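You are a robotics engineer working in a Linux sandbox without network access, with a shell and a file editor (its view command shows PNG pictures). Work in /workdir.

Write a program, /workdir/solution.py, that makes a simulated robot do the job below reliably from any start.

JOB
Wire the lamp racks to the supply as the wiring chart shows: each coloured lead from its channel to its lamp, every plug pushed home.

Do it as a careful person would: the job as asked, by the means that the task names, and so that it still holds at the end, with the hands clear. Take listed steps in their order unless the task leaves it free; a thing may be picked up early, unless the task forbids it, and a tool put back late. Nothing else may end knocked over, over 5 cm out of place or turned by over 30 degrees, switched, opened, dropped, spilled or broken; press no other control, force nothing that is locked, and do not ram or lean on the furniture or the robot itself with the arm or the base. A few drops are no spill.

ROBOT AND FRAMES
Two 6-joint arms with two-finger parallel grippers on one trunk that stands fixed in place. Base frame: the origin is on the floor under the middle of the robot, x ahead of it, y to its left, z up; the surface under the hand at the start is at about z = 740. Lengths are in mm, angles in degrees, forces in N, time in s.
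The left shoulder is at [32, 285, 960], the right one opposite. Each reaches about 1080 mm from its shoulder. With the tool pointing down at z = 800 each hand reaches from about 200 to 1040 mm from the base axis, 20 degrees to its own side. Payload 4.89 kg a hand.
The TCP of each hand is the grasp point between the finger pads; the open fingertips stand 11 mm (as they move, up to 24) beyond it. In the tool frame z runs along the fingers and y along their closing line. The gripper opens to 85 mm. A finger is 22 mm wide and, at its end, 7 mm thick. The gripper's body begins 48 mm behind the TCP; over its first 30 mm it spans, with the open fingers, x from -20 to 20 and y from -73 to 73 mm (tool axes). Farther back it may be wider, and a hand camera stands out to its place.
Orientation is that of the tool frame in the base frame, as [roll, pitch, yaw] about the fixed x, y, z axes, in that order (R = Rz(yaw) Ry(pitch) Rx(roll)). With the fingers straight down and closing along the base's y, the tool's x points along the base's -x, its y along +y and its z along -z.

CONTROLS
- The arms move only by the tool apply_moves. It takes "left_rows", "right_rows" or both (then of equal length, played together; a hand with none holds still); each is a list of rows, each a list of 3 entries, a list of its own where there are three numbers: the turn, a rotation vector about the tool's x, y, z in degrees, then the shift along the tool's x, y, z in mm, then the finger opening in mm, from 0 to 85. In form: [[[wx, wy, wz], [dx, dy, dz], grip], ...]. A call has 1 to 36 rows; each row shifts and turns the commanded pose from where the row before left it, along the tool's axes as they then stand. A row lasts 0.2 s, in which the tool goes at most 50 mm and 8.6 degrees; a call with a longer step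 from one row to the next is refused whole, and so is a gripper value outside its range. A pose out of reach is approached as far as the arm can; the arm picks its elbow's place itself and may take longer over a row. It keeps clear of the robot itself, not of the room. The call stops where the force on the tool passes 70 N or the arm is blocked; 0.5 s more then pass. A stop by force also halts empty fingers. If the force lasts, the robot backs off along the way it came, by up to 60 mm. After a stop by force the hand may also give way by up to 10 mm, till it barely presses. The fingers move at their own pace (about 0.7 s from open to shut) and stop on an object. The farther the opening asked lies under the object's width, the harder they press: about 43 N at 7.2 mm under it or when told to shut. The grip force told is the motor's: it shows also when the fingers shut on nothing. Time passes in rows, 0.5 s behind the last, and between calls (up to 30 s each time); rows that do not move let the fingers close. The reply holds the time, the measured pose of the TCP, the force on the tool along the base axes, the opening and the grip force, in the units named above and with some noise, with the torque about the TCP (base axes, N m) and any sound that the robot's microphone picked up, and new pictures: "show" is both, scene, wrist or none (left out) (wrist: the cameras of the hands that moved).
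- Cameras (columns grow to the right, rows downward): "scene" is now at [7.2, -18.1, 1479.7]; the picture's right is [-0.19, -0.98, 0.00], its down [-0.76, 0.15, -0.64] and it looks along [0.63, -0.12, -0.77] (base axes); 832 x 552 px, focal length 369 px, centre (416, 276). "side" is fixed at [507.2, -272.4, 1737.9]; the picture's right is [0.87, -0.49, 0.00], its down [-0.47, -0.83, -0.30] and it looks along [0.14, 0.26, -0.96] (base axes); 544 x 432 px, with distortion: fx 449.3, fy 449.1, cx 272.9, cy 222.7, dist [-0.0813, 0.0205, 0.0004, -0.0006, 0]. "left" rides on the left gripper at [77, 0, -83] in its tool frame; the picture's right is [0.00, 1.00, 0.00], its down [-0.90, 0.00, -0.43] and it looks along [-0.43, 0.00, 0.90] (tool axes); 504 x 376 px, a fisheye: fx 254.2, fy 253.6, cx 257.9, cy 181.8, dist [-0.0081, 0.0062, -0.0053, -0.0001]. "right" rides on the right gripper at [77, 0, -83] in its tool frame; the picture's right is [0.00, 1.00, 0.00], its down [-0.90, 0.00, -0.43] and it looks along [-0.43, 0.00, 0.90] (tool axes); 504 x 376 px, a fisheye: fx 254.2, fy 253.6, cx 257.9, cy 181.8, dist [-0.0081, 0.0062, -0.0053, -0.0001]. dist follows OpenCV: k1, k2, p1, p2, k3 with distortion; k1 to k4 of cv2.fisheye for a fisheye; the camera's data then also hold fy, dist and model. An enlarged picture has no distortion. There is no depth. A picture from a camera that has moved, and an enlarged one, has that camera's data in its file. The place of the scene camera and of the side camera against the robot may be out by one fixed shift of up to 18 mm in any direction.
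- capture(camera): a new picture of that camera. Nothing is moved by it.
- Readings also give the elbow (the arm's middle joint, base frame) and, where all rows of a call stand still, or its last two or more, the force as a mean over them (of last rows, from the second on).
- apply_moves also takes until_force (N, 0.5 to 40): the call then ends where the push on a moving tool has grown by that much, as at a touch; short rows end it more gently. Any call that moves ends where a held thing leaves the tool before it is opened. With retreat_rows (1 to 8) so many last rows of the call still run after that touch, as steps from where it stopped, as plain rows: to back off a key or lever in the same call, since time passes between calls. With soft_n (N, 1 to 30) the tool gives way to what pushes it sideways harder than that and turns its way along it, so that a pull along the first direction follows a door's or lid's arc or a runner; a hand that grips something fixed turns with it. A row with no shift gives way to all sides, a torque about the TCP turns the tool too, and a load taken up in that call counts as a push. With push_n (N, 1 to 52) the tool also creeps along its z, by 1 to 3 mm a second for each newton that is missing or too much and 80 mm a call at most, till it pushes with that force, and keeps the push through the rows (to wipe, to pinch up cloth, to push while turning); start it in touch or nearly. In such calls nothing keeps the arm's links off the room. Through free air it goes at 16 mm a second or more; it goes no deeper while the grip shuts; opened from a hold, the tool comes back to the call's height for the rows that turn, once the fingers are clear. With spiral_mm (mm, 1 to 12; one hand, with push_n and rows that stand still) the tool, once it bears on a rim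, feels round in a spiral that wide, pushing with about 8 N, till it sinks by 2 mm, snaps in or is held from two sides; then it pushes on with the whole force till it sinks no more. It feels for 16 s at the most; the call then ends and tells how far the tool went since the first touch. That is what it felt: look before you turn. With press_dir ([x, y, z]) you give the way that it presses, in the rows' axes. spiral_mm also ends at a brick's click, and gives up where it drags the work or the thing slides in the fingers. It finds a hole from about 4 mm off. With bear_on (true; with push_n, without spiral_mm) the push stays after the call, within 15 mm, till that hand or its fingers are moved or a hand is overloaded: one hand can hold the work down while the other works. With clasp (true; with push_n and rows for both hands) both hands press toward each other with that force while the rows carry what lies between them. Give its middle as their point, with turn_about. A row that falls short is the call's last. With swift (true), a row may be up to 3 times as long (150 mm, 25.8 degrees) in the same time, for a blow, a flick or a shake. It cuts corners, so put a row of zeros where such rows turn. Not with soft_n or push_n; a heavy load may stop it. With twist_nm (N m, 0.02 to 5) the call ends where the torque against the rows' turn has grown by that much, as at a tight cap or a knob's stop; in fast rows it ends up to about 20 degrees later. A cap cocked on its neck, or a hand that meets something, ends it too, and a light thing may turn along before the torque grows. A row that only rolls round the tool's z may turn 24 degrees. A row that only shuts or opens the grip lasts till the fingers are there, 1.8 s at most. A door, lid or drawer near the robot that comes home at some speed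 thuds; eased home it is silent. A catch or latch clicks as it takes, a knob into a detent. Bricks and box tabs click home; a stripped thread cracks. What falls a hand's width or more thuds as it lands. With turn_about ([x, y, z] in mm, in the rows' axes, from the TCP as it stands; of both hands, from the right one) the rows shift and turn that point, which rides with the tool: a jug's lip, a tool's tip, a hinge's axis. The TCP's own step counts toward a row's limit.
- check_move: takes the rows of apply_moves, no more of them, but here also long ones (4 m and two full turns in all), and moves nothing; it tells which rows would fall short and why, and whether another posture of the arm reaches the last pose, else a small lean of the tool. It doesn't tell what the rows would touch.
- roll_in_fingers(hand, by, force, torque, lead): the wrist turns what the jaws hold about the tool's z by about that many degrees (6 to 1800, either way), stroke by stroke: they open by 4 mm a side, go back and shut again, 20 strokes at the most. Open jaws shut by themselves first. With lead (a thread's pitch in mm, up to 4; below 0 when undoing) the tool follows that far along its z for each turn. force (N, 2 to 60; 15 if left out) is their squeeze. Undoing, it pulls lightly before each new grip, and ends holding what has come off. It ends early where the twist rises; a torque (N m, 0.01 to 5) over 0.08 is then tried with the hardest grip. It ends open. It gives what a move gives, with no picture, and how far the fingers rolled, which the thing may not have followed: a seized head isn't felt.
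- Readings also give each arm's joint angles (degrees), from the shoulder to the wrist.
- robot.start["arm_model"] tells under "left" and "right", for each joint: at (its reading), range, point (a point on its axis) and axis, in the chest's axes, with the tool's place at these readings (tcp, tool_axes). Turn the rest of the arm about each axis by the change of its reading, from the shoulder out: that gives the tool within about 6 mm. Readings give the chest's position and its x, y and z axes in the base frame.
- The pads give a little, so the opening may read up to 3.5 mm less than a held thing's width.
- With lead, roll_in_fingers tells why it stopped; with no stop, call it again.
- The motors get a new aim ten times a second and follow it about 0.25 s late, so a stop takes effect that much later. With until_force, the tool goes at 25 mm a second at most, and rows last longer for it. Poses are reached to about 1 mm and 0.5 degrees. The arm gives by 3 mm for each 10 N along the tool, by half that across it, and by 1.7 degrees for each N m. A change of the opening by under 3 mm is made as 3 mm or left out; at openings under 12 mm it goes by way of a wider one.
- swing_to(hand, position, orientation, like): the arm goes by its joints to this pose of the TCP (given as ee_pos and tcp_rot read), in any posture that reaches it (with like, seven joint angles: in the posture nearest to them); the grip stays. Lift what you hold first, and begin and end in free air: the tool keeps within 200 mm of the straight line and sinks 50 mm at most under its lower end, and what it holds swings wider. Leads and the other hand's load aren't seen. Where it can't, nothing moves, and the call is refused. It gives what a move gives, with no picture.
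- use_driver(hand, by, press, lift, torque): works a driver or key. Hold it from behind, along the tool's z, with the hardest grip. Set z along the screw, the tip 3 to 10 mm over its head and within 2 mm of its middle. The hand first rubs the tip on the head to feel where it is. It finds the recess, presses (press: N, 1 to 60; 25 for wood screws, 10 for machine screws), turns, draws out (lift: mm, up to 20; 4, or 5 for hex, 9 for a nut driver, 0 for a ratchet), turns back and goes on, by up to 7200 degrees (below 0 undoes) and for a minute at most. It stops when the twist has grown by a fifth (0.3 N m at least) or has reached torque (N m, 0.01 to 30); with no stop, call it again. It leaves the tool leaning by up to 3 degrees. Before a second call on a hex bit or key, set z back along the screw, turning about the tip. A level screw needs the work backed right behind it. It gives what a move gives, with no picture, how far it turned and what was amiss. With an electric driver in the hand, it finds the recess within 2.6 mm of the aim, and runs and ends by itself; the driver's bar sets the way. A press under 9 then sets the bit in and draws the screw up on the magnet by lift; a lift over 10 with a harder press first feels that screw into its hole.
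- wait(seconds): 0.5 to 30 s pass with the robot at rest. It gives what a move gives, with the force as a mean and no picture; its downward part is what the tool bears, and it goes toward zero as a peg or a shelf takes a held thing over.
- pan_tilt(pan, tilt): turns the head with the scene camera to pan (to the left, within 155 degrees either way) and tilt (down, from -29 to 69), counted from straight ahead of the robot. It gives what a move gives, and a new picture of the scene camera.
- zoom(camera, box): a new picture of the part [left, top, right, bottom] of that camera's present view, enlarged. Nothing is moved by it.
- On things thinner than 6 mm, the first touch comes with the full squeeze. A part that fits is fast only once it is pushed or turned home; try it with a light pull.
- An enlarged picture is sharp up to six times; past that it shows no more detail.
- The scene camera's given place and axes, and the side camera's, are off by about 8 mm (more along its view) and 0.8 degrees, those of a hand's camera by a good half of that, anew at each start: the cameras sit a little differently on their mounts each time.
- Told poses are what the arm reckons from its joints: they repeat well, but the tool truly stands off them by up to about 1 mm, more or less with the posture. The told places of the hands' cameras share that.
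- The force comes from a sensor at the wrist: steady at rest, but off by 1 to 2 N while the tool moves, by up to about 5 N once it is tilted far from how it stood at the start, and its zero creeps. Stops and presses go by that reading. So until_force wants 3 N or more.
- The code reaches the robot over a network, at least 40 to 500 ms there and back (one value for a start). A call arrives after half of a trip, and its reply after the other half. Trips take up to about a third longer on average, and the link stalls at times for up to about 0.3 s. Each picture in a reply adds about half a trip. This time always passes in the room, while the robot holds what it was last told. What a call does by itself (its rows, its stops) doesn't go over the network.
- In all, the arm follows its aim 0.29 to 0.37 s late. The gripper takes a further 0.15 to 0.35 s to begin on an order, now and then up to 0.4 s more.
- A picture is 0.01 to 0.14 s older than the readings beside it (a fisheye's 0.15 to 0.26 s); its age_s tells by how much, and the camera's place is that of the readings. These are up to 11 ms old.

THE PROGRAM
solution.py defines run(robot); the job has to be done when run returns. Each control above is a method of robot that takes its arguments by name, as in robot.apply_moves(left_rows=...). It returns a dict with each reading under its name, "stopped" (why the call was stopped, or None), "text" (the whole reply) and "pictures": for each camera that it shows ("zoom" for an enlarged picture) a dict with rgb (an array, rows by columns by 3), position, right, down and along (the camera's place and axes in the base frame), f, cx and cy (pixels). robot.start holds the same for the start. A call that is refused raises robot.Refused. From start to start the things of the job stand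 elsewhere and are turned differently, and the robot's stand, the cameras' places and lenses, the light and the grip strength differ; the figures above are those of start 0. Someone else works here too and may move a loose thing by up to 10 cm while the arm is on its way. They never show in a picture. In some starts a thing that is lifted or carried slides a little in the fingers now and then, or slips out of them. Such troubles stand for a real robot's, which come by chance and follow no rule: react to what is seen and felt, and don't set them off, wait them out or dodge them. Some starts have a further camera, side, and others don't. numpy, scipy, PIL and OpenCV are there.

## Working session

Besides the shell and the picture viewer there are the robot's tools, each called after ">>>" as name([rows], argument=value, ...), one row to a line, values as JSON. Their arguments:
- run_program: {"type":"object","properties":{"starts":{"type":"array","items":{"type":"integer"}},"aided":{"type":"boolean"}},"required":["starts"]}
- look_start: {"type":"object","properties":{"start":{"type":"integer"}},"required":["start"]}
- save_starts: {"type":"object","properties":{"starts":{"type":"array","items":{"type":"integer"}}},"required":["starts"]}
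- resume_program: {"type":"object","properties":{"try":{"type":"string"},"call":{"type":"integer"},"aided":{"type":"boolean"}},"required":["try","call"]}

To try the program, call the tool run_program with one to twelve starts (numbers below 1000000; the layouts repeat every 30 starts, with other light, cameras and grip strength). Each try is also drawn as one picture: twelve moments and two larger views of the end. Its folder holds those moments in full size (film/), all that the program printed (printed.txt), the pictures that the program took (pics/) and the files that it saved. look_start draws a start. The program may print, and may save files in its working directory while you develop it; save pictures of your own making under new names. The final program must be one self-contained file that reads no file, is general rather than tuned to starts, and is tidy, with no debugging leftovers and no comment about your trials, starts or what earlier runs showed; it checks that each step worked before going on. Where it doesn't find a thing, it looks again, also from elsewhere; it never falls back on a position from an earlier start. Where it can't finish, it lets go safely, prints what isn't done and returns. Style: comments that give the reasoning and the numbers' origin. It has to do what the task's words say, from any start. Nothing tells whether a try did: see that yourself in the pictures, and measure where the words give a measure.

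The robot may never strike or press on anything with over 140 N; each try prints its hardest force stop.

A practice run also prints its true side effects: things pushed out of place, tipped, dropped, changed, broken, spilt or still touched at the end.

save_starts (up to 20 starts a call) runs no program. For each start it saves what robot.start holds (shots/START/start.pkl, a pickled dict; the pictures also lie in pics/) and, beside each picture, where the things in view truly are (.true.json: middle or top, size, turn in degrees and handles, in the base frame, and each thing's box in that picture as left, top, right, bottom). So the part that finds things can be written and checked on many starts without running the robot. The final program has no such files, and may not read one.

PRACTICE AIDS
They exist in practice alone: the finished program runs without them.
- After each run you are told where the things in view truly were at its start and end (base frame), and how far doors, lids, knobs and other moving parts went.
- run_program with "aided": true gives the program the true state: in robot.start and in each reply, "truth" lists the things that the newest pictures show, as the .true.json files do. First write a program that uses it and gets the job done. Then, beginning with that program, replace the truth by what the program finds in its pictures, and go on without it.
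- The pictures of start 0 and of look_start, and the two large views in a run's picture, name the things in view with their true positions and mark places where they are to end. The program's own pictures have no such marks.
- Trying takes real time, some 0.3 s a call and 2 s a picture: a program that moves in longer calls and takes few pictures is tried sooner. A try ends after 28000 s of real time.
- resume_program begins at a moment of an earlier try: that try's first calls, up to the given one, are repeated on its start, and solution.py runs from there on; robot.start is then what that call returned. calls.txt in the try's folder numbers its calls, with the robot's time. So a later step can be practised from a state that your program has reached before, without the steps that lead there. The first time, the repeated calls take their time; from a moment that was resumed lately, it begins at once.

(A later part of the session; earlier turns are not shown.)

View /workdir/v/a.png

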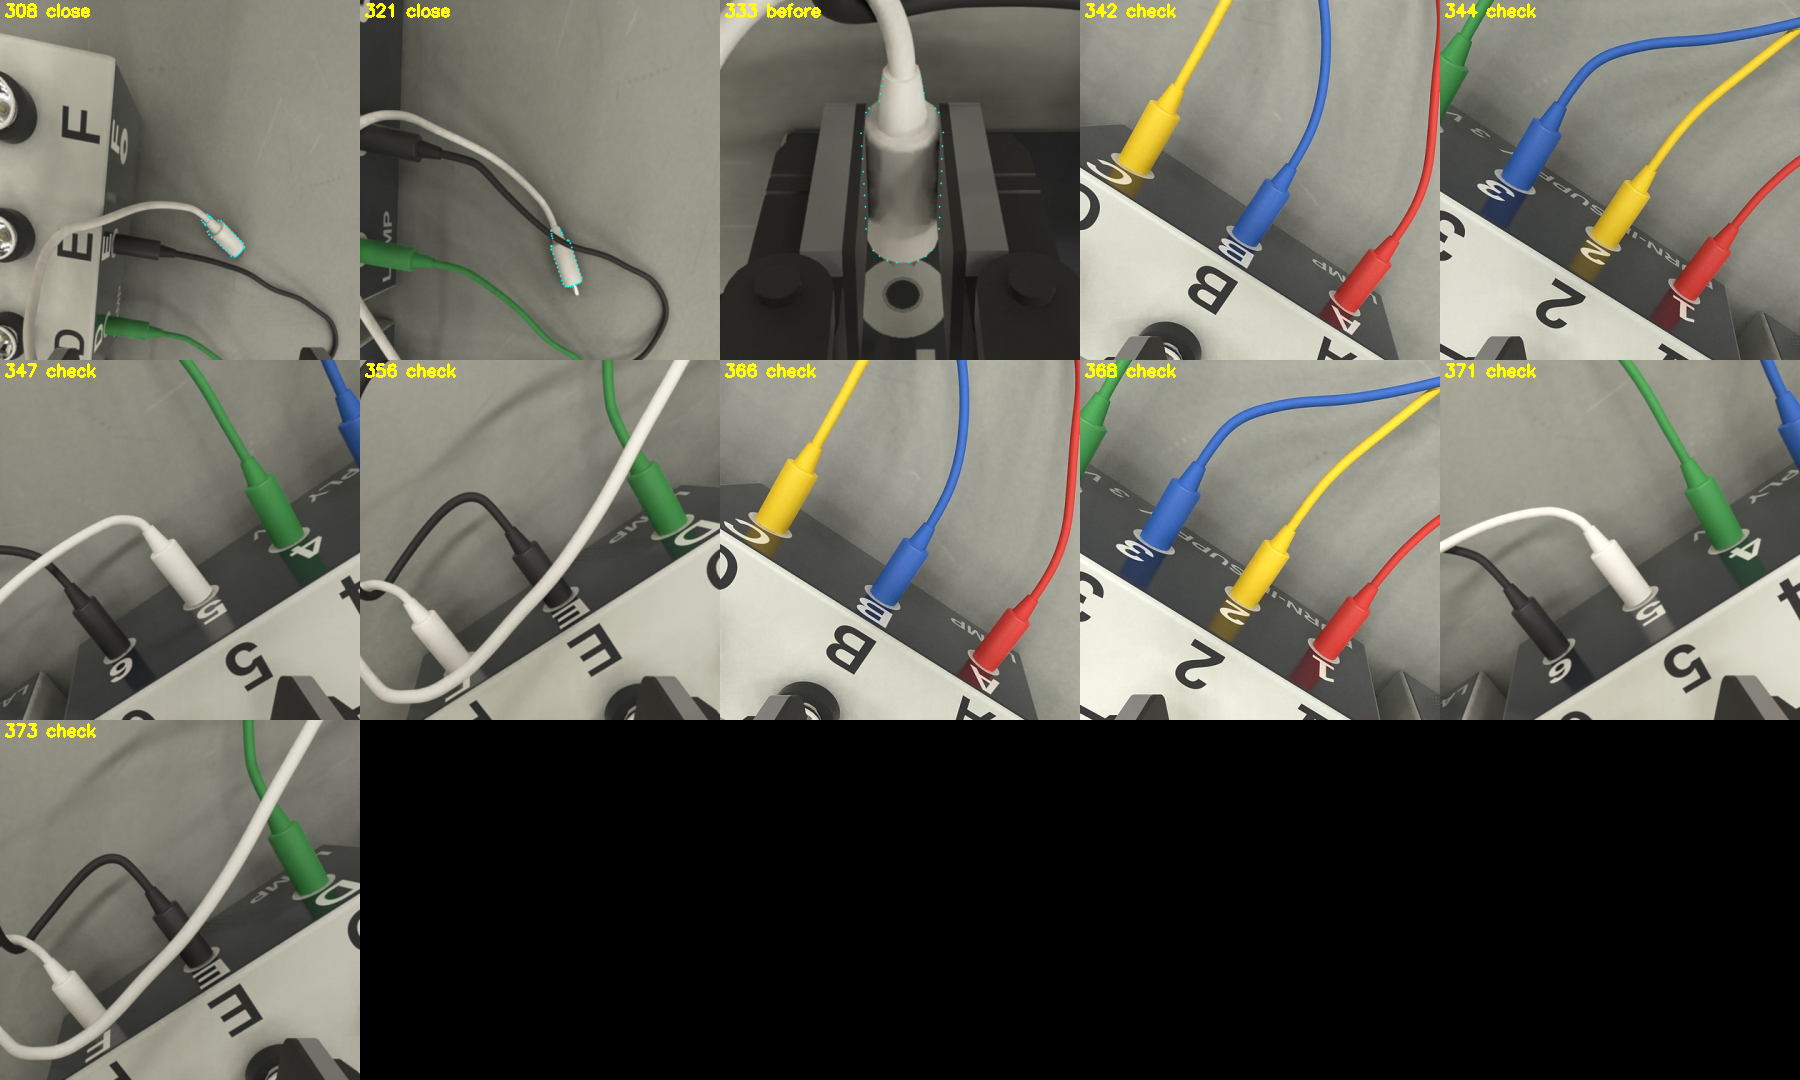

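```bash
cd /workdir && python3 build.py
```

```text
1525 lines
```

>>> run_program(starts=[135,143,147,124,142,149,145,131,132,128,136,137])

```text
start 135: the program ran to its end; ended at 986 s after 377 calls; force stops 0; side effects: none; picture: runs/034_start135/film.png
truly, at the start (base frame, mm): red lead middle [388.0, 173.0, 746.0]; red plug middle [501.0, 140.0, 747.0], turned -112.0 degrees; red plug middle [470.0, 96.0, 746.0], turned -121.0 degrees; yellow lead middle [420.0, 190.0, 744.0]; yellow plug middle [514.0, 256.0, 746.0], turned -70.0 degrees; yellow plug middle [536.0, 204.0, 746.0], turned -68.0 degrees; blue lead middle [487.0, -110.0, 743.0]; blue plug middle [587.0, -44.0, 746.0], turned -69.0 degrees; blue plug middle [598.0, -102.0, 746.0], turned -68.0 degrees; green lead middle [412.0, -184.0, 744.0]; green plug middle [519.0, -213.0, 746.0], turned -118.0 degrees; green plug middle [501.0, -262.0, 746.0], turned -119.0 degrees; white lead middle [395.0, -112.0, 745.0]; white plug middle [519.0, -119.0, 747.0], turned -100.0 degrees; white plug middle [489.0, -154.0, 747.0], turned -95.0 degrees; black lead middle [311.0, -299.0, 741.0]
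truly, at the end (base frame, mm): red lead middle [528.0, 128.0, 786.0]; red plug middle [616.0, 234.0, 788.0], turned 92.0 degrees; red plug middle [616.0, 40.0, 788.0], turned 89.0 degrees; yellow lead middle [519.0, 89.0, 773.0]; yellow plug middle [616.0, 125.0, 788.0], turned -90.0 degrees; yellow plug middle [616.0, -4.0, 788.0], turned -91.0 degrees; blue lead middle [519.0, 63.0, 785.0]; blue plug middle [616.0, 180.0, 788.0], turned -90.0 degrees; blue plug middle [616.0, -48.0, 788.0], turned -90.0 degrees; green lead middle [519.0, -195.0, 767.0]; green plug middle [616.0, -92.0, 788.0], turned -89.0 degrees; green plug middle [616.0, -265.0, 788.0], turned -91.0 degrees; white lead middle [525.0, -244.0, 771.0]; white plug middle [616.0, -136.0, 788.0], turned -90.0 degrees; white plug middle [616.0, -375.0, 788.0], turned -90.0 degrees; black lead middle [511.0, -252.0, 763.0]
All twelve plugs are home.

start 143: the program ran to its end; ended at 810 s after 321 calls; force stops 0; side effects: none; picture: runs/034_start143/film.png
truly, at the start (base frame, mm): red lead middle [610.0, 169.0, 743.0]; red plug middle [721.0, 137.0, 746.0], turned -120.0 degrees; red plug middle [693.0, 89.0, 746.0], turned -120.0 degrees; yellow lead middle [646.0, 264.0, 743.0]; yellow plug middle [760.0, 286.0, 746.0], turned -93.0 degrees; yellow plug middle [756.0, 230.0, 746.0], turned -93.0 degrees; blue lead middle [586.0, 35.0, 743.0]; blue plug middle [701.0, 30.0, 746.0], turned -106.0 degrees; blue plug middle [685.0, -24.0, 746.0], turned -106.0 degrees; green lead middle [617.0, -196.0, 743.0]; green plug middle [733.0, -202.0, 746.0], turned -107.0 degrees; green plug middle [716.0, -255.0, 746.0], turned -107.0 degrees; white lead middle [660.0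, -52.0, 744.0]; white plug middle [760.0, -14.0, 746.0], turned -74.0 degrees; white plug middle [776.0, -68.0, 746.0], turned -74.0 degrees; black lead middle [665.0, -366.0, 743.0]
truly, at the end (base frame, mm): red lead middle [716.0, 138.0, 766.0]; red plug middle [816.0, 235.0, 788.0], turned -90.0 degrees; red plug middle [816.0, 40.0, 788.0], turned -90.0 degrees; yellow lead middle [709.0, 60.0, 766.0]; yellow plug middle [816.0, 125.0, 788.0], turned -90.0 degrees; yellow plug middle [816.0, -4.0, 788.0], turned -91.0 degrees; blue lead middle [721.0, 66.0, 769.0]; blue plug middle [816.0, 180.0, 788.0], turned -89.0 degrees; blue plug middle [816.0, -48.0, 788.0], turned -90.0 degrees; green lead middle [713.0, -179.0, 765.0]; green plug middle [816.0, -92.0, 788.0], turned -89.0 degrees; green plug middle [816.0, -265.0, 788.0], turned -90.0 degrees; white lead middle [723.0, -250.0, 772.0]; white plug middle [816.0, -136.0, 788.0], turned -90.0 degrees; white plug middle [816.0, -375.0, 788.0], turned -91.0 degrees; black lead middle [710.0, -249.0, 765.0]
All twelve plugs are home.

start 147: the program ran to its end; ended at 791 s after 313 calls; force stops 0; side effects: none; picture: runs/034_start147/film.png
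truly, at the start (base frame, mm): red lead middle [661.0, 138.0, 743.0]; red plug middle [775.0, 160.0, 746.0], turned -93.0 degrees; red plug middle [772.0, 104.0, 746.0], turned -93.0 degrees; yellow lead middle [665.0, 274.0, 743.0]; yellow plug middle [779.0, 258.0, 746.0], turned -112.0 degrees; yellow plug middle [759.0, 206.0, 746.0], turned -112.0 degrees; blue lead middle [566.0, 2.0, 744.0]; blue plug middle [678.0, 43.0, 746.0], turned -84.0 degrees; blue plug middle [677.0, -22.0, 746.0], turned -85.0 degrees; green lead middle [608.0, -254.0, 743.0]; green plug middle [692.0, -174.0, 746.0], turned -61.0 degrees; green plug middle [719.0, -223.0, 746.0], turned -61.0 degrees; white lead middle [641.0, -25.0, 743.0]; white plug middle [751.0, 12.0, 746.0], turned -85.0 degrees; white plug middle [755.0, -44.0, 746.0], turned -86.0 degrees; black lead middle [670.0, -345.0, 743.0]
truly, at the end (base frame, mm): red lead middle [717.0, 187.0, 766.0]; red plug middle [816.0, 285.0, 788.0], turned -90.0 degrees; red plug middle [816.0, 90.0, 788.0], turned -90.0 degrees; yellow lead middle [709.0, 114.0, 767.0]; yellow plug middle [816.0, 175.0, 787.0], turned -90.0 degrees; yellow plug middle [816.0, 46.0, 788.0], turned -90.0 degrees; blue lead middle [720.0, 117.0, 772.0]; blue plug middle [816.0, 230.0, 788.0], turned -90.0 degrees; blue plug middle [816.0, 2.0, 788.0], turned -90.0 degrees; green lead middle [714.0, -132.0, 765.0]; green plug middle [816.0, -42.0, 788.0], turned -90.0 degrees; green plug middle [816.0, -215.0, 788.0], turned -90.0 degrees; white lead middle [723.0, -205.0, 772.0]; white plug middle [816.0, -86.0, 788.0], turned -90.0 degrees; white plug middle [816.0, -325.0, 788.0], turned -91.0 degrees; black lead middle [710.0, -200.0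, 765.0]
All twelve plugs are home.

start 124: the program ran to its end; ended at 812 s after 338 calls; force stops 0; side effects: none; picture: runs/034_start124/film.png
truly, at the start (base frame, mm): red lead middle [659.0, 252.0, 744.0]; red plug middle [783.0, 248.0, 746.0], turned -97.0 degrees; red plug middle [751.0, 199.0, 746.0], turned -100.0 degrees; yellow lead middle [665.0, 313.0, 743.0]; yellow plug middle [773.0, 355.0, 746.0], turned -83.0 degrees; yellow plug middle [780.0, 299.0, 746.0], turned -83.0 degrees; blue lead middle [652.0, 137.0, 743.0]; blue plug middle [765.0, 127.0, 746.0], turned -109.0 degrees; blue plug middle [750.0, 74.0, 746.0], turned -111.0 degrees; green lead middle [621.0, -156.0, 743.0]; green plug middle [734.0, -136.0, 746.0], turned -95.0 degrees; green plug middle [730.0, -192.0, 746.0], turned -95.0 degrees; white lead middle [595.0, -34.0, 743.0]; white plug middle [694.0, 25.0, 746.0], turned -74.0 degrees; white plug middle [710.0, -29.0, 746.0], turned -74.0 degrees; black lead middle [649.0, -264.0, 743.0]
truly, at the end (base frame, mm): red lead middle [739.0, 237.0, 770.0]; red plug middle [816.0, 140.0, 788.0], turned -90.0 degrees; red plug middle [816.0, 335.0, 788.0], turned 91.0 degrees; yellow lead middle [712.0, 172.0, 761.0]; yellow plug middle [816.0, 225.0, 788.0], turned -90.0 degrees; yellow plug middle [816.0, 96.0, 788.0], turned -90.0 degrees; blue lead middle [722.0, 167.0, 768.0]; blue plug middle [816.0, 280.0, 788.0], turned -89.0 degrees; blue plug middle [816.0, 52.0, 788.0], turned -90.0 degrees; green lead middle [713.0, -79.0, 766.0]; green plug middle [816.0, 8.0, 788.0], turned -90.0 degrees; green plug middle [816.0, -165.0, 788.0], turned -90.0 degrees; white lead middle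 [723.0, -155.0, 772.0]; white plug middle [816.0, -36.0, 788.0], turned -90.0 degrees; white plug middle [816.0, -275.0, 788.0], turned -91.0 degrees; black lead middle [710.0, -149.0, 766.0]
All twelve plugs are home.

start 142: the program ran to its end; ended at 817 s after 340 calls; force stops 0; side effects: none; picture: runs/034_start142/film.png
truly, at the start (base frame, mm): red lead middle [629.0, 62.0, 745.0]; red plug middle [675.0, 164.0, 746.0], turned 163.0 degrees; red plug middle [714.0, 125.0, 747.0], turned 118.0 degrees; yellow lead middle [668.0, 268.0, 743.0]; yellow plug middle [768.0, 327.0, 746.0], turned -73.0 degrees; yellow plug middle [784.0, 273.0, 746.0], turned -73.0 degrees; blue lead middle [595.0, 17.0, 744.0]; blue plug middle [702.0, 56.0, 746.0], turned -83.0 degrees; blue plug middle [711.0, -1.0, 746.0], turned -85.0 degrees; green lead middle [680.0, -152.0, 744.0]; green plug middle [792.0, -181.0, 746.0], turned -115.0 degrees; green plug middle [766.0, -228.0, 746.0], turned -117.0 degrees; white lead middle [675.0, -112.0, 744.0]; white plug middle [771.0, -48.0, 746.0], turned -70.0 degrees; white plug middle [789.0, -101.0, 747.0], turned -72.0 degrees; black lead middle [542.0, -231.0, 743.0]
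truly, at the end (base frame, mm): red lead middle [734.0, 182.0, 779.0]; red plug middle [816.0, 285.0, 788.0], turned 91.0 degrees; red plug middle [816.0, 90.0, 788.0], turned 87.0 degrees; yellow lead middle [710.0, 118.0, 763.0]; yellow plug middle [816.0, 175.0, 788.0], turned -90.0 degrees; yellow plug middle [816.0, 46.0, 788.0], turned -91.0 degrees; blue lead middle [721.0, 123.0, 771.0]; blue plug middle [816.0, 230.0, 788.0], turned -89.0 degrees; blue plug middle [816.0, 2.0, 788.0], turned -91.0 degrees; green lead middle [714.0, -134.0, 763.0]; green plug middle [816.0, -42.0, 788.0], turned -89.0 degrees; green plug middle [816.0, -215.0, 788.0], turned -90.0 degrees; white lead middle [745.0, -205.0, 776.0]; white plug middle [816.0, -86.0, 788.0], turned 90.0 degrees; white plug middle [816.0, -325.0, 788.0], turned 89.0 degrees; black lead middle [710.0, -199.0, 768.0]
All twelve plugs are home.

start 149: the program ran to its end; ended at 970 s after 407 calls; force stops 0; side effects: none; picture: runs/034_start149/film.png
truly, at the start (base frame, mm): red lead middle [649.0, 39.0, 743.0]; red plug middle [732.0, 120.0, 746.0], turned -60.0 degrees; red plug middle [759.0, 71.0, 747.0], turned -63.0 degrees; yellow lead middle [619.0, 236.0, 743.0]; yellow plug middle [734.0, 242.0, 746.0], turned -101.0 degrees; yellow plug middle [724.0, 187.0, 746.0], turned -101.0 degrees; blue lead middle [717.0, 27.0, 744.0]; blue plug middle [830.0, -3.0, 746.0], turned -119.0 degrees; blue plug middle [801.0, -51.0, 746.0], turned -118.0 degrees; green lead middle [639.0, -300.0, 743.0]; green plug middle [728.0, -227.0, 747.0], turned -65.0 degrees; green plug middle [752.0, -278.0, 746.0], turned -65.0 degrees; white lead middle [741.0,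 -227.0, 743.0]; white plug middle [832.0, -156.0, 746.0], turned -66.0 degrees; white plug middle [854.0, -207.0, 746.0], turned -66.0 degrees; black lead middle [590.0, -332.0, 744.0]
truly, at the end (base frame, mm): red lead middle [768.0, 128.0, 766.0]; red plug middle [865.0, 234.0, 788.0], turned -88.0 degrees; red plug middle [866.0, 40.0, 788.0], turned -90.0 degrees; yellow lead middle [759.0, 60.0, 765.0]; yellow plug middle [866.0, 124.0, 788.0], turned -89.0 degrees; yellow plug middle [866.0, -4.0, 788.0], turned -90.0 degrees; blue lead middle [772.0, 73.0, 769.0]; blue plug middle [866.0, 180.0, 788.0], turned -90.0 degrees; blue plug middle [866.0, -48.0, 788.0], turned -91.0 degrees; green lead middle [764.0, -185.0, 764.0]; green plug middle [865.0, -93.0, 788.0], turned -87.0 degrees; green plug middle [866.0, -265.0, 788.0], turned -89.0 degrees; white lead middle [774.0, -252.0, 767.0]; white plug middle [866.0, -136.0, 788.0], turned -90.0 degrees; white plug middle [866.0, -375.0, 787.0], turned -91.0 degrees; black lead middle [760.0, -250.0, 765.0]
All twelve plugs are home.

start 145: the program ran to its end; ended at 779 s after 306 calls; force stops 0; side effects: none; picture: runs/034_start145/film.png
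truly, at the start (base frame, mm): red lead middle [615.0, 162.0, 744.0]; red plug middle [730.0, 175.0, 746.0], turned -97.0 degrees; red plug middle [722.0, 121.0, 746.0], turned -98.0 degrees; yellow lead middle [566.0, 191.0, 743.0]; yellow plug middle [649.0, 273.0, 746.0], turned -59.0 degrees; yellow plug middle [676.0, 224.0, 747.0], turned -60.0 degrees; blue lead middle [627.0, -8.0, 743.0]; blue plug middle [710.0, 77.0, 746.0], turned -59.0 degrees; blue plug middle [735.0, 25.0, 746.0], turned -56.0 degrees; green lead middle [576.0, -181.0, 743.0]; green plug middle [692.0, -181.0, 746.0], turned -104.0 degrees; green plug middle [678.0, -235.0, 746.0], turned -104.0 degrees; white lead middle [601.0, -99.0, 743.0]; white plug middle [702.0, -59.0, 746.0], turned -82.0 degrees; white plug middle [720.0, -101.0, 746.0], turned -81.0 degrees; black lead middle [597.0, -322.0, 743.0]
truly, at the end (base frame, mm): red lead middle [721.0, 184.0, 774.0]; red plug middle [816.0, 285.0, 788.0], turned 90.0 degrees; red plug middle [816.0, 90.0, 788.0], turned 90.0 degrees; yellow lead middle [720.0, 146.0, 769.0]; yellow plug middle [816.0, 175.0, 788.0], turned -90.0 degrees; yellow plug middle [816.0, 46.0, 788.0], turned -91.0 degrees; blue lead middle [721.0, 116.0, 771.0]; blue plug middle [816.0, 230.0, 788.0], turned -90.0 degrees; blue plug middle [816.0, 2.0, 788.0], turned -90.0 degrees; green lead middle [714.0, -131.0, 765.0]; green plug middle [816.0, -42.0, 788.0], turned -90.0 degrees; green plug middle [816.0, -215.0, 788.0], turned -91.0 degrees; white lead middle [725.0, -202.0, 768.0]; white plug middle [816.0, -86.0, 788.0], turned -90.0 degrees; white plug middle [816.0, -325.0, 788.0], turned -90.0 degrees; black lead middle [710.0, -199.0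, 766.0]
All twelve plugs are home.

start 131: the program ran to its end; ended at 823 s after 327 calls; force stops 0; side effects: none; picture: runs/034_start131/film.png
truly, at the start (base frame, mm): red lead middle [658.0, 217.0, 743.0]; red plug middle [774.0, 211.0, 746.0], turned -107.0 degrees; red plug middle [757.0, 157.0, 746.0], turned -107.0 degrees; yellow lead middle [577.0, 345.0, 743.0]; yellow plug middle [691.0, 328.0, 746.0], turned -112.0 degrees; yellow plug middle [670.0, 276.0, 746.0], turned -112.0 degrees; blue lead middle [583.0, 48.0, 743.0]; blue plug middle [681.0, 110.0, 746.0], turned -72.0 degrees; blue plug middle [698.0, 57.0, 746.0], turned -72.0 degrees; green lead middle [537.0, -80.0, 743.0]; green plug middle [639.0, -25.0, 746.0], turned -76.0 degrees; green plug middle [653.0, -79.0, 746.0], turned -76.0 degrees; white lead middle [663.0, -133.0, 743.0]; white plug middle [751.0, -59.0, 746.0], turned -64.0 degrees; white plug middle [776.0, -110.0, 746.0], turned -64.0 degrees; black lead middle [659.0, -324.0, 743.0]
truly, at the end (base frame, mm): red lead middle [716.0, 237.0, 765.0]; red plug middle [816.0, 335.0, 788.0], turned -90.0 degrees; red plug middle [816.0, 140.0, 788.0], turned -90.0 degrees; yellow lead middle [709.0, 159.0, 766.0]; yellow plug middle [816.0, 225.0, 788.0], turned -90.0 degrees; yellow plug middle [816.0, 96.0, 788.0], turned -90.0 degrees; blue lead middle [722.0, 167.0, 768.0]; blue plug middle [816.0, 280.0, 788.0], turned -90.0 degrees; blue plug middle [816.0, 52.0, 788.0], turned -90.0 degrees; green lead middle [713.0, -80.0, 767.0]; green plug middle [816.0, 8.0, 788.0], turned -90.0 degrees; green plug middle [816.0, -165.0, 788.0], turned -90.0 degrees; white lead middle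 [760.0, -139.0, 816.0]; white plug middle [816.0, -36.0, 787.0], turned -90.0 degrees; white plug middle [816.0, -275.0, 787.0], turned -90.0 degrees; black lead middle [710.0, -149.0, 765.0]
All twelve plugs are home.

start 132: the program ran to its end; ended at 850 s after 306 calls; force stops 0; side effects: none; picture: runs/034_start132/film.png
truly, at the start (base frame, mm): red lead middle [587.0, 174.0, 744.0]; red plug middle [702.0, 187.0, 746.0], turned -98.0 degrees; red plug middle [695.0, 132.0, 746.0], turned -98.0 degrees; yellow lead middle [545.0, 300.0, 743.0]; yellow plug middle [655.0, 263.0, 746.0], turned -123.0 degrees; yellow plug middle [625.0, 216.0, 746.0], turned -123.0 degrees; blue lead middle [665.0, 141.0, 743.0]; blue plug middle [778.0, 165.0, 746.0], turned -92.0 degrees; blue plug middle [776.0, 109.0, 746.0], turned -92.0 degrees; green lead middle [607.0, -143.0, 743.0]; green plug middle [720.0, -167.0, 746.0], turned -114.0 degrees; green plug middle [696.0, -217.0, 746.0], turned -119.0 degrees; white lead middle [580.0, -48.0, 743.0]; white plug middle [699.0, -36.0, 746.0], turned -91.0 degrees; white plug middle [681.0, -88.0, 746.0], turned -98.0 degrees; black lead middle [657.0, -280.0, 743.0]
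truly, at the end (base frame, mm): red lead middle [717.0, 187.0, 766.0]; red plug middle [816.0, 285.0, 788.0], turned -90.0 degrees; red plug middle [816.0, 90.0, 788.0], turned -90.0 degrees; yellow lead middle [709.0, 110.0, 766.0]; yellow plug middle [816.0, 175.0, 788.0], turned -90.0 degrees; yellow plug middle [816.0, 46.0, 788.0], turned -90.0 degrees; blue lead middle [723.0, 115.0, 765.0]; blue plug middle [816.0, 230.0, 788.0], turned -90.0 degrees; blue plug middle [816.0, 2.0, 788.0], turned -91.0 degrees; green lead middle [714.0, -130.0, 765.0]; green plug middle [816.0, -42.0, 788.0], turned -90.0 degrees; green plug middle [816.0, -215.0, 788.0], turned -90.0 degrees; white lead middle [723.0, -206.0, 772.0]; white plug middle [816.0, -86.0, 788.0], turned -90.0 degrees; white plug middle [816.0, -325.0, 788.0], turned -90.0 degrees; black lead middle [710.0, -199.0, 765.0]
All twelve plugs are home.

start 128: the program ran to its end; ended at 823 s after 332 calls; force stops 0; side effects: none; picture: runs/034_start128/film.png
truly, at the start (base frame, mm): red lead middle [602.0, 70.0, 743.0]; red plug middle [712.0, 106.0, 746.0], turned -86.0 degrees; red plug middle [716.0, 51.0, 746.0], turned -86.0 degrees; yellow lead middle [718.0, 155.0, 743.0]; yellow plug middle [808.0, 225.0, 746.0], turned -63.0 degrees; yellow plug middle [834.0, 176.0, 746.0], turned -63.0 degrees; blue lead middle [717.0, -18.0, 743.0]; blue plug middle [815.0, 44.0, 746.0], turned -72.0 degrees; blue plug middle [832.0, -9.0, 746.0], turned -72.0 degrees; green lead middle [619.0, -157.0, 744.0]; green plug middle [734.0, -148.0, 746.0], turned -99.0 degrees; green plug middle [724.0, -203.0, 746.0], turned -100.0 degrees; white lead middle [692.0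, -149.0, 743.0]; white plug middle [805.0, -124.0, 746.0], turned -92.0 degrees; white plug middle [803.0, -180.0, 746.0], turned -92.0 degrees; black lead middle [677.0, -277.0, 743.0]
truly, at the end (base frame, mm): red lead middle [767.0, 178.0, 766.0]; red plug middle [866.0, 285.0, 788.0], turned -90.0 degrees; red plug middle [866.0, 90.0, 788.0], turned -90.0 degrees; yellow lead middle [771.0, 143.0, 761.0]; yellow plug middle [866.0, 175.0, 788.0], turned -91.0 degrees; yellow plug middle [865.0, 46.0, 787.0], turned -91.0 degrees; blue lead middle [771.0, 116.0, 770.0]; blue plug middle [866.0, 230.0, 788.0], turned -90.0 degrees; blue plug middle [866.0, 2.0, 788.0], turned -90.0 degrees; green lead middle [764.0, -134.0, 764.0]; green plug middle [866.0, -42.0, 788.0], turned -89.0 degrees; green plug middle [866.0, -215.0, 788.0], turned -90.0 degrees; white lead middle [774.0, -203.0, 768.0]; white plug middle [866.0, -86.0, 788.0], turned -89.0 degrees; white plug middle [866.0, -325.0, 788.0], turned -92.0 degrees; black lead middle [761.0, -196.0, 764.0]
All twelve plugs are home.

start 136: the program ran to its end; ended at 861 s after 340 calls; force stops 0; side effects: none; picture: runs/034_start136/film.png
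truly, at the start (base frame, mm): red lead middle [684.0, 236.0, 743.0]; red plug middle [774.0, 287.0, 746.0], turned -83.0 degrees; red plug middle [810.0, 235.0, 746.0], turned -85.0 degrees; yellow lead middle [703.0, 339.0, 743.0]; yellow plug middle [806.0, 405.0, 746.0], turned -65.0 degrees; yellow plug middle [810.0, 348.0, 746.0], turned -68.0 degrees; blue lead middle [669.0, 129.0, 743.0]; blue plug middle [781.0, 157.0, 746.0], turned -90.0 degrees; blue plug middle [781.0, 101.0, 746.0], turned -90.0 degrees; green lead middle [630.0, -146.0, 744.0]; green plug middle [720.0, -75.0, 746.0], turned -66.0 degrees; green plug middle [745.0, -128.0, 746.0], turned -66.0 degrees; white lead middle [662.0, -51.0, 743.0]; white plug middle [758.0, 14.0, 746.0], turned -70.0 degrees; white plug middle [777.0, -39.0, 746.0], turned -70.0 degrees; black lead middle [726.0, -147.0, 743.0]
truly, at the end (base frame, mm): red lead middle [766.0, 288.0, 766.0]; red plug middle [866.0, 385.0, 788.0], turned -90.0 degrees; red plug middle [866.0, 190.0, 788.0], turned -90.0 degrees; yellow lead middle [760.0, 200.0, 766.0]; yellow plug middle [866.0, 275.0, 788.0], turned -90.0 degrees; yellow plug middle [866.0, 146.0, 788.0], turned -90.0 degrees; blue lead middle [775.0, 216.0, 770.0]; blue plug middle [866.0, 102.0, 788.0], turned 95.0 degrees; blue plug middle [866.0, 330.0, 788.0], turned -90.0 degrees; green lead middle [764.0, -32.0, 765.0]; green plug middle [866.0, 58.0, 788.0], turned -90.0 degrees; green plug middle [866.0, -115.0, 788.0], turned -90.0 degrees; white lead middle [804.0, -97.0, 782.0]; white plug middle [866.0, -225.0, 788.0], turned -91.0 degrees; white plug middle [866.0, 13.0, 788.0], turned -88.0 degrees; black lead middle [795.0, -96.0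, 771.0]
All twelve plugs are home.

start 137: the program ran to its end; ended at 1098 s after 388 calls; force stops 0; side effects: none; picture: runs/034_start137/film.png
truly, at the start (base frame, mm): red lead middle [721.0, 190.0, 743.0]; red plug middle [835.0, 181.0, 746.0], turned -108.0 degrees; red plug middle [818.0, 128.0, 746.0], turned -107.0 degrees; yellow lead middle [658.0, 226.0, 744.0]; yellow plug middle [756.0, 292.0, 746.0], turned -69.0 degrees; yellow plug middle [771.0, 235.0, 747.0], turned -72.0 degrees; blue lead middle [726.0, 103.0, 743.0]; blue plug middle [838.0, 78.0, 746.0], turned -117.0 degrees; blue plug middle [813.0, 28.0, 746.0], turned -117.0 degrees; green lead middle [604.0, -134.0, 743.0]; green plug middle [719.0, -138.0, 746.0], turned -106.0 degrees; green plug middle [703.0, -192.0, 746.0], turned -106.0 degrees; white lead middle [671.0, -91.0, 743.0]; white plug middle [771.0, -73.0, 746.0], turned -76.0 degrees; white plug middle [785.0, -127.0, 746.0], turned -76.0 degrees; black lead middle [639.0, -276.0, 743.0]
truly, at the end (base frame, mm): red lead middle [770.0, 178.0, 771.0]; red plug middle [866.0, 285.0, 788.0], turned -89.0 degrees; red plug middle [866.0, 90.0, 788.0], turned -90.0 degrees; yellow lead middle [760.0, 101.0, 766.0]; yellow plug middle [866.0, 175.0, 788.0], turned -90.0 degrees; yellow plug middle [866.0, 46.0, 788.0], turned -91.0 degrees; blue lead middle [782.0, 119.0, 773.0]; blue plug middle [866.0, 2.0, 788.0], turned -90.0 degrees; blue plug middle [866.0, 230.0, 788.0], turned -90.0 degrees; green lead middle [763.0, -137.0, 765.0]; green plug middle [866.0, -43.0, 788.0], turned -87.0 degrees; green plug middle [866.0, -215.0, 787.0], turned -91.0 degrees; white lead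 middle [781.0, -197.0, 773.0]; white plug middle [866.0, -86.0, 788.0], turned -89.0 degrees; white plug middle [866.0, -325.0, 788.0], turned 90.0 degrees; black lead middle [760.0, -201.0, 764.0]
All twelve plugs are home.
```

```bash
cd /workdir && rm -rf src_v7 && cp -r src src_v7; python3 sm.py 034 | cut -c1-330; grep -l "thud" runs/03[24]*/log.txt runs/02[15]*/log.txt; grep -h "thud" runs/03[24]*/log.txt runs/02[15]*/log.txt | cut -c1-200
```

```text
034_start124 [337|807s] sq (25.4, 26.2) All twelve plugs are home.
    yel2@29:+ yelC@49:-P redA@79:+ red1@99:-P bluB@129:-P blu3@157:T blu3@170:+ gre4@190:-P greD@217:+ bla6@236:+ blaE@255:+ whiF@274:T whiF@287:r+ whi5@308:ra+
    gaps first | last | n 12
034_start128 [331|818s] sq (32.4, 33.6) All twelve plugs are home.
    yel2@31:+ yelC@51:+ redA@73:r+ red1@94:+ bluB@116:h bluB@130:T bluB@147:+ blu3@167:T blu3@180:+ gre4@200:+ greD@219:+ whiF@238:-P whi5@265:+ bla6@284:r+ blaE@304:+
    gaps first | last | n 12
034_start131 [326|818s] sq (27.5, 31.1) All twelve plugs are home.
    whiF@31:+ whi5@50:+ bla6@73:r+u blaE@97:r+ greD@122:+ gre4@141:+ redA@161:+ red1@180:+ bluB@199:+ blu3@218:+ yel2@237:r+ yelC@258:r+ppp
    gaps first C:1.5 5:0.8 F:0.7 | last | n 35
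034_start132 [305|844s] sq (41.6, 42.3) All twelve plugs are home.
    gre4@31:+ greD@50:+ bla6@73:+ blaE@92:+ whiF@115:r+ whi5@136:ra+ blu3@158:+ bluB@177:+ redA@196:r+ red1@217:h red1@227:T red1@240:+ yel2@259:+ yelC@278:r+
    gaps first | last | n 12
034_start135 [376|981s] sq (41.4, 42.2) All twelve plugs are home.
    yel2@31:+ yelC@51:+ red1@73:+ redA@93:T redA@106:ra-f+ bluB@154:+ blu3@174:+ gre4@194:+ greD@213:+ bla6@232:+ blaE@251:+ whiF@270:T whiF@283:+ whi5@302:ra whi5@315:TfK whi5@330:+up
    gaps first A:3.9 | last | n 31
034_start136 [339|855s] sq (28.3, 29.1) All twelve plugs are home.
    yel2@31:+ yelC@51:+ redA@73:+ red1@93:+ bluB@115:+ blu3@135:-+ bla6@161:+ blaE@180:+ greD@199:+ whiF@218:afuuuu gre4@248:r+ whiF@269:r+ whi5@290:T whi5@303:r-P
    gaps first 6:0.6 E:0.7 | last 6:0.6 E:0.7 | n 12
034_start137 [387|1092s] sq (30.5, 31.3) All twelve plugs are home.
    yel2@29:+ yelC@49:+ red1@71:+ redA@91:T redA@104:+ bla6@126:+ blaE@145:+ bluB@168:+ blu3@188:Tuuu blu3@208:ra+ gre4@231:+ greD@250:r greD@262:T greD@275:+ whiF@294:T whiF@307:ra+ whi5@328:TffK whi5@343:+p
    gaps first 1:0.8 D:0.6 | last D:0.6 | n 22
034_start142 [339|812s] sq (24.4, 25.2) All twelve plugs are home.
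    gre4@29:-P greD@56:-P whiF@87:+ whi5@106:r-P bla6@139:+ blaE@158:+ yel2@178:-P yelC@205:+ redA@224:r+ red1@244:-P bluB@271:ra bluB@285:r+ blu3@305:-P
    gaps first | last | n 12
034_start143 [320|805s] sq (32.4, 33.4) All twelve plugs are home.
    gre4@33:+ greD@52:+ bla6@75:-P blaE@102:+ yel2@125:+ yelC@145:+ redA@167:+ red1@187:r+ whiF@210:+ whi5@229:+ bluB@249:r-P blu3@277:+p
    gaps first 2:1.4 | last | n 23
034_start145 [305|774s] sq (32.3, 33.0) All twelve plugs are home.
    yel2@29:+ yelC@49:+ red1@71:r+ redA@92:r+ bluB@116:+ blu3@136:+ gre4@156:+ greD@175:+ whiF@194:+ whi5@213:ra+ bla6@235:+ blaE@254:+pp
    gaps first A:1.2 1:0.9 | last | n 20
034_start147 [312|785s] sq (33.1, 34.0) All twelve plugs are home.
    gre4@31:+ greD@50:+ bla6@73:+ blaE@92:+ yel2@115:+ yelC@135:+ red1@157:+ redA@177:TfK redA@192:-P bluB@222:+ blu3@242:ra+ whiF@264:r+ whi5@285:+
    gaps first | last | n 12
034_start149 [406|965s] sq (41.6, 42.4) All twelve plugs are home.
    gre4@31:+uf greD@52:+ whiF@75:+u whi5@96:+u bla6@121:+uf blaE@142:+ yel2@162:+ yelC@181:+ redA@200:r+uf red1@222:ra+ blu3@244:+ bluB@263:Th bluB@273:TffK bluB@288:TffK bluB@305:T bluB@320:T bluB@333:h bluB@343:Th bluB@353:r+o+p
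    gaps first A:0.7 1:4.7 6:1.1 | last | n 22
runs/032_start117/log.txt
[305|804s]    move r [ -68.9 -301.4  200. ] aim [ -69.9 -300.3  200. ] F [-0.9 -0.2 -0.7] op 85.1  {}  ['heard: thud']
```

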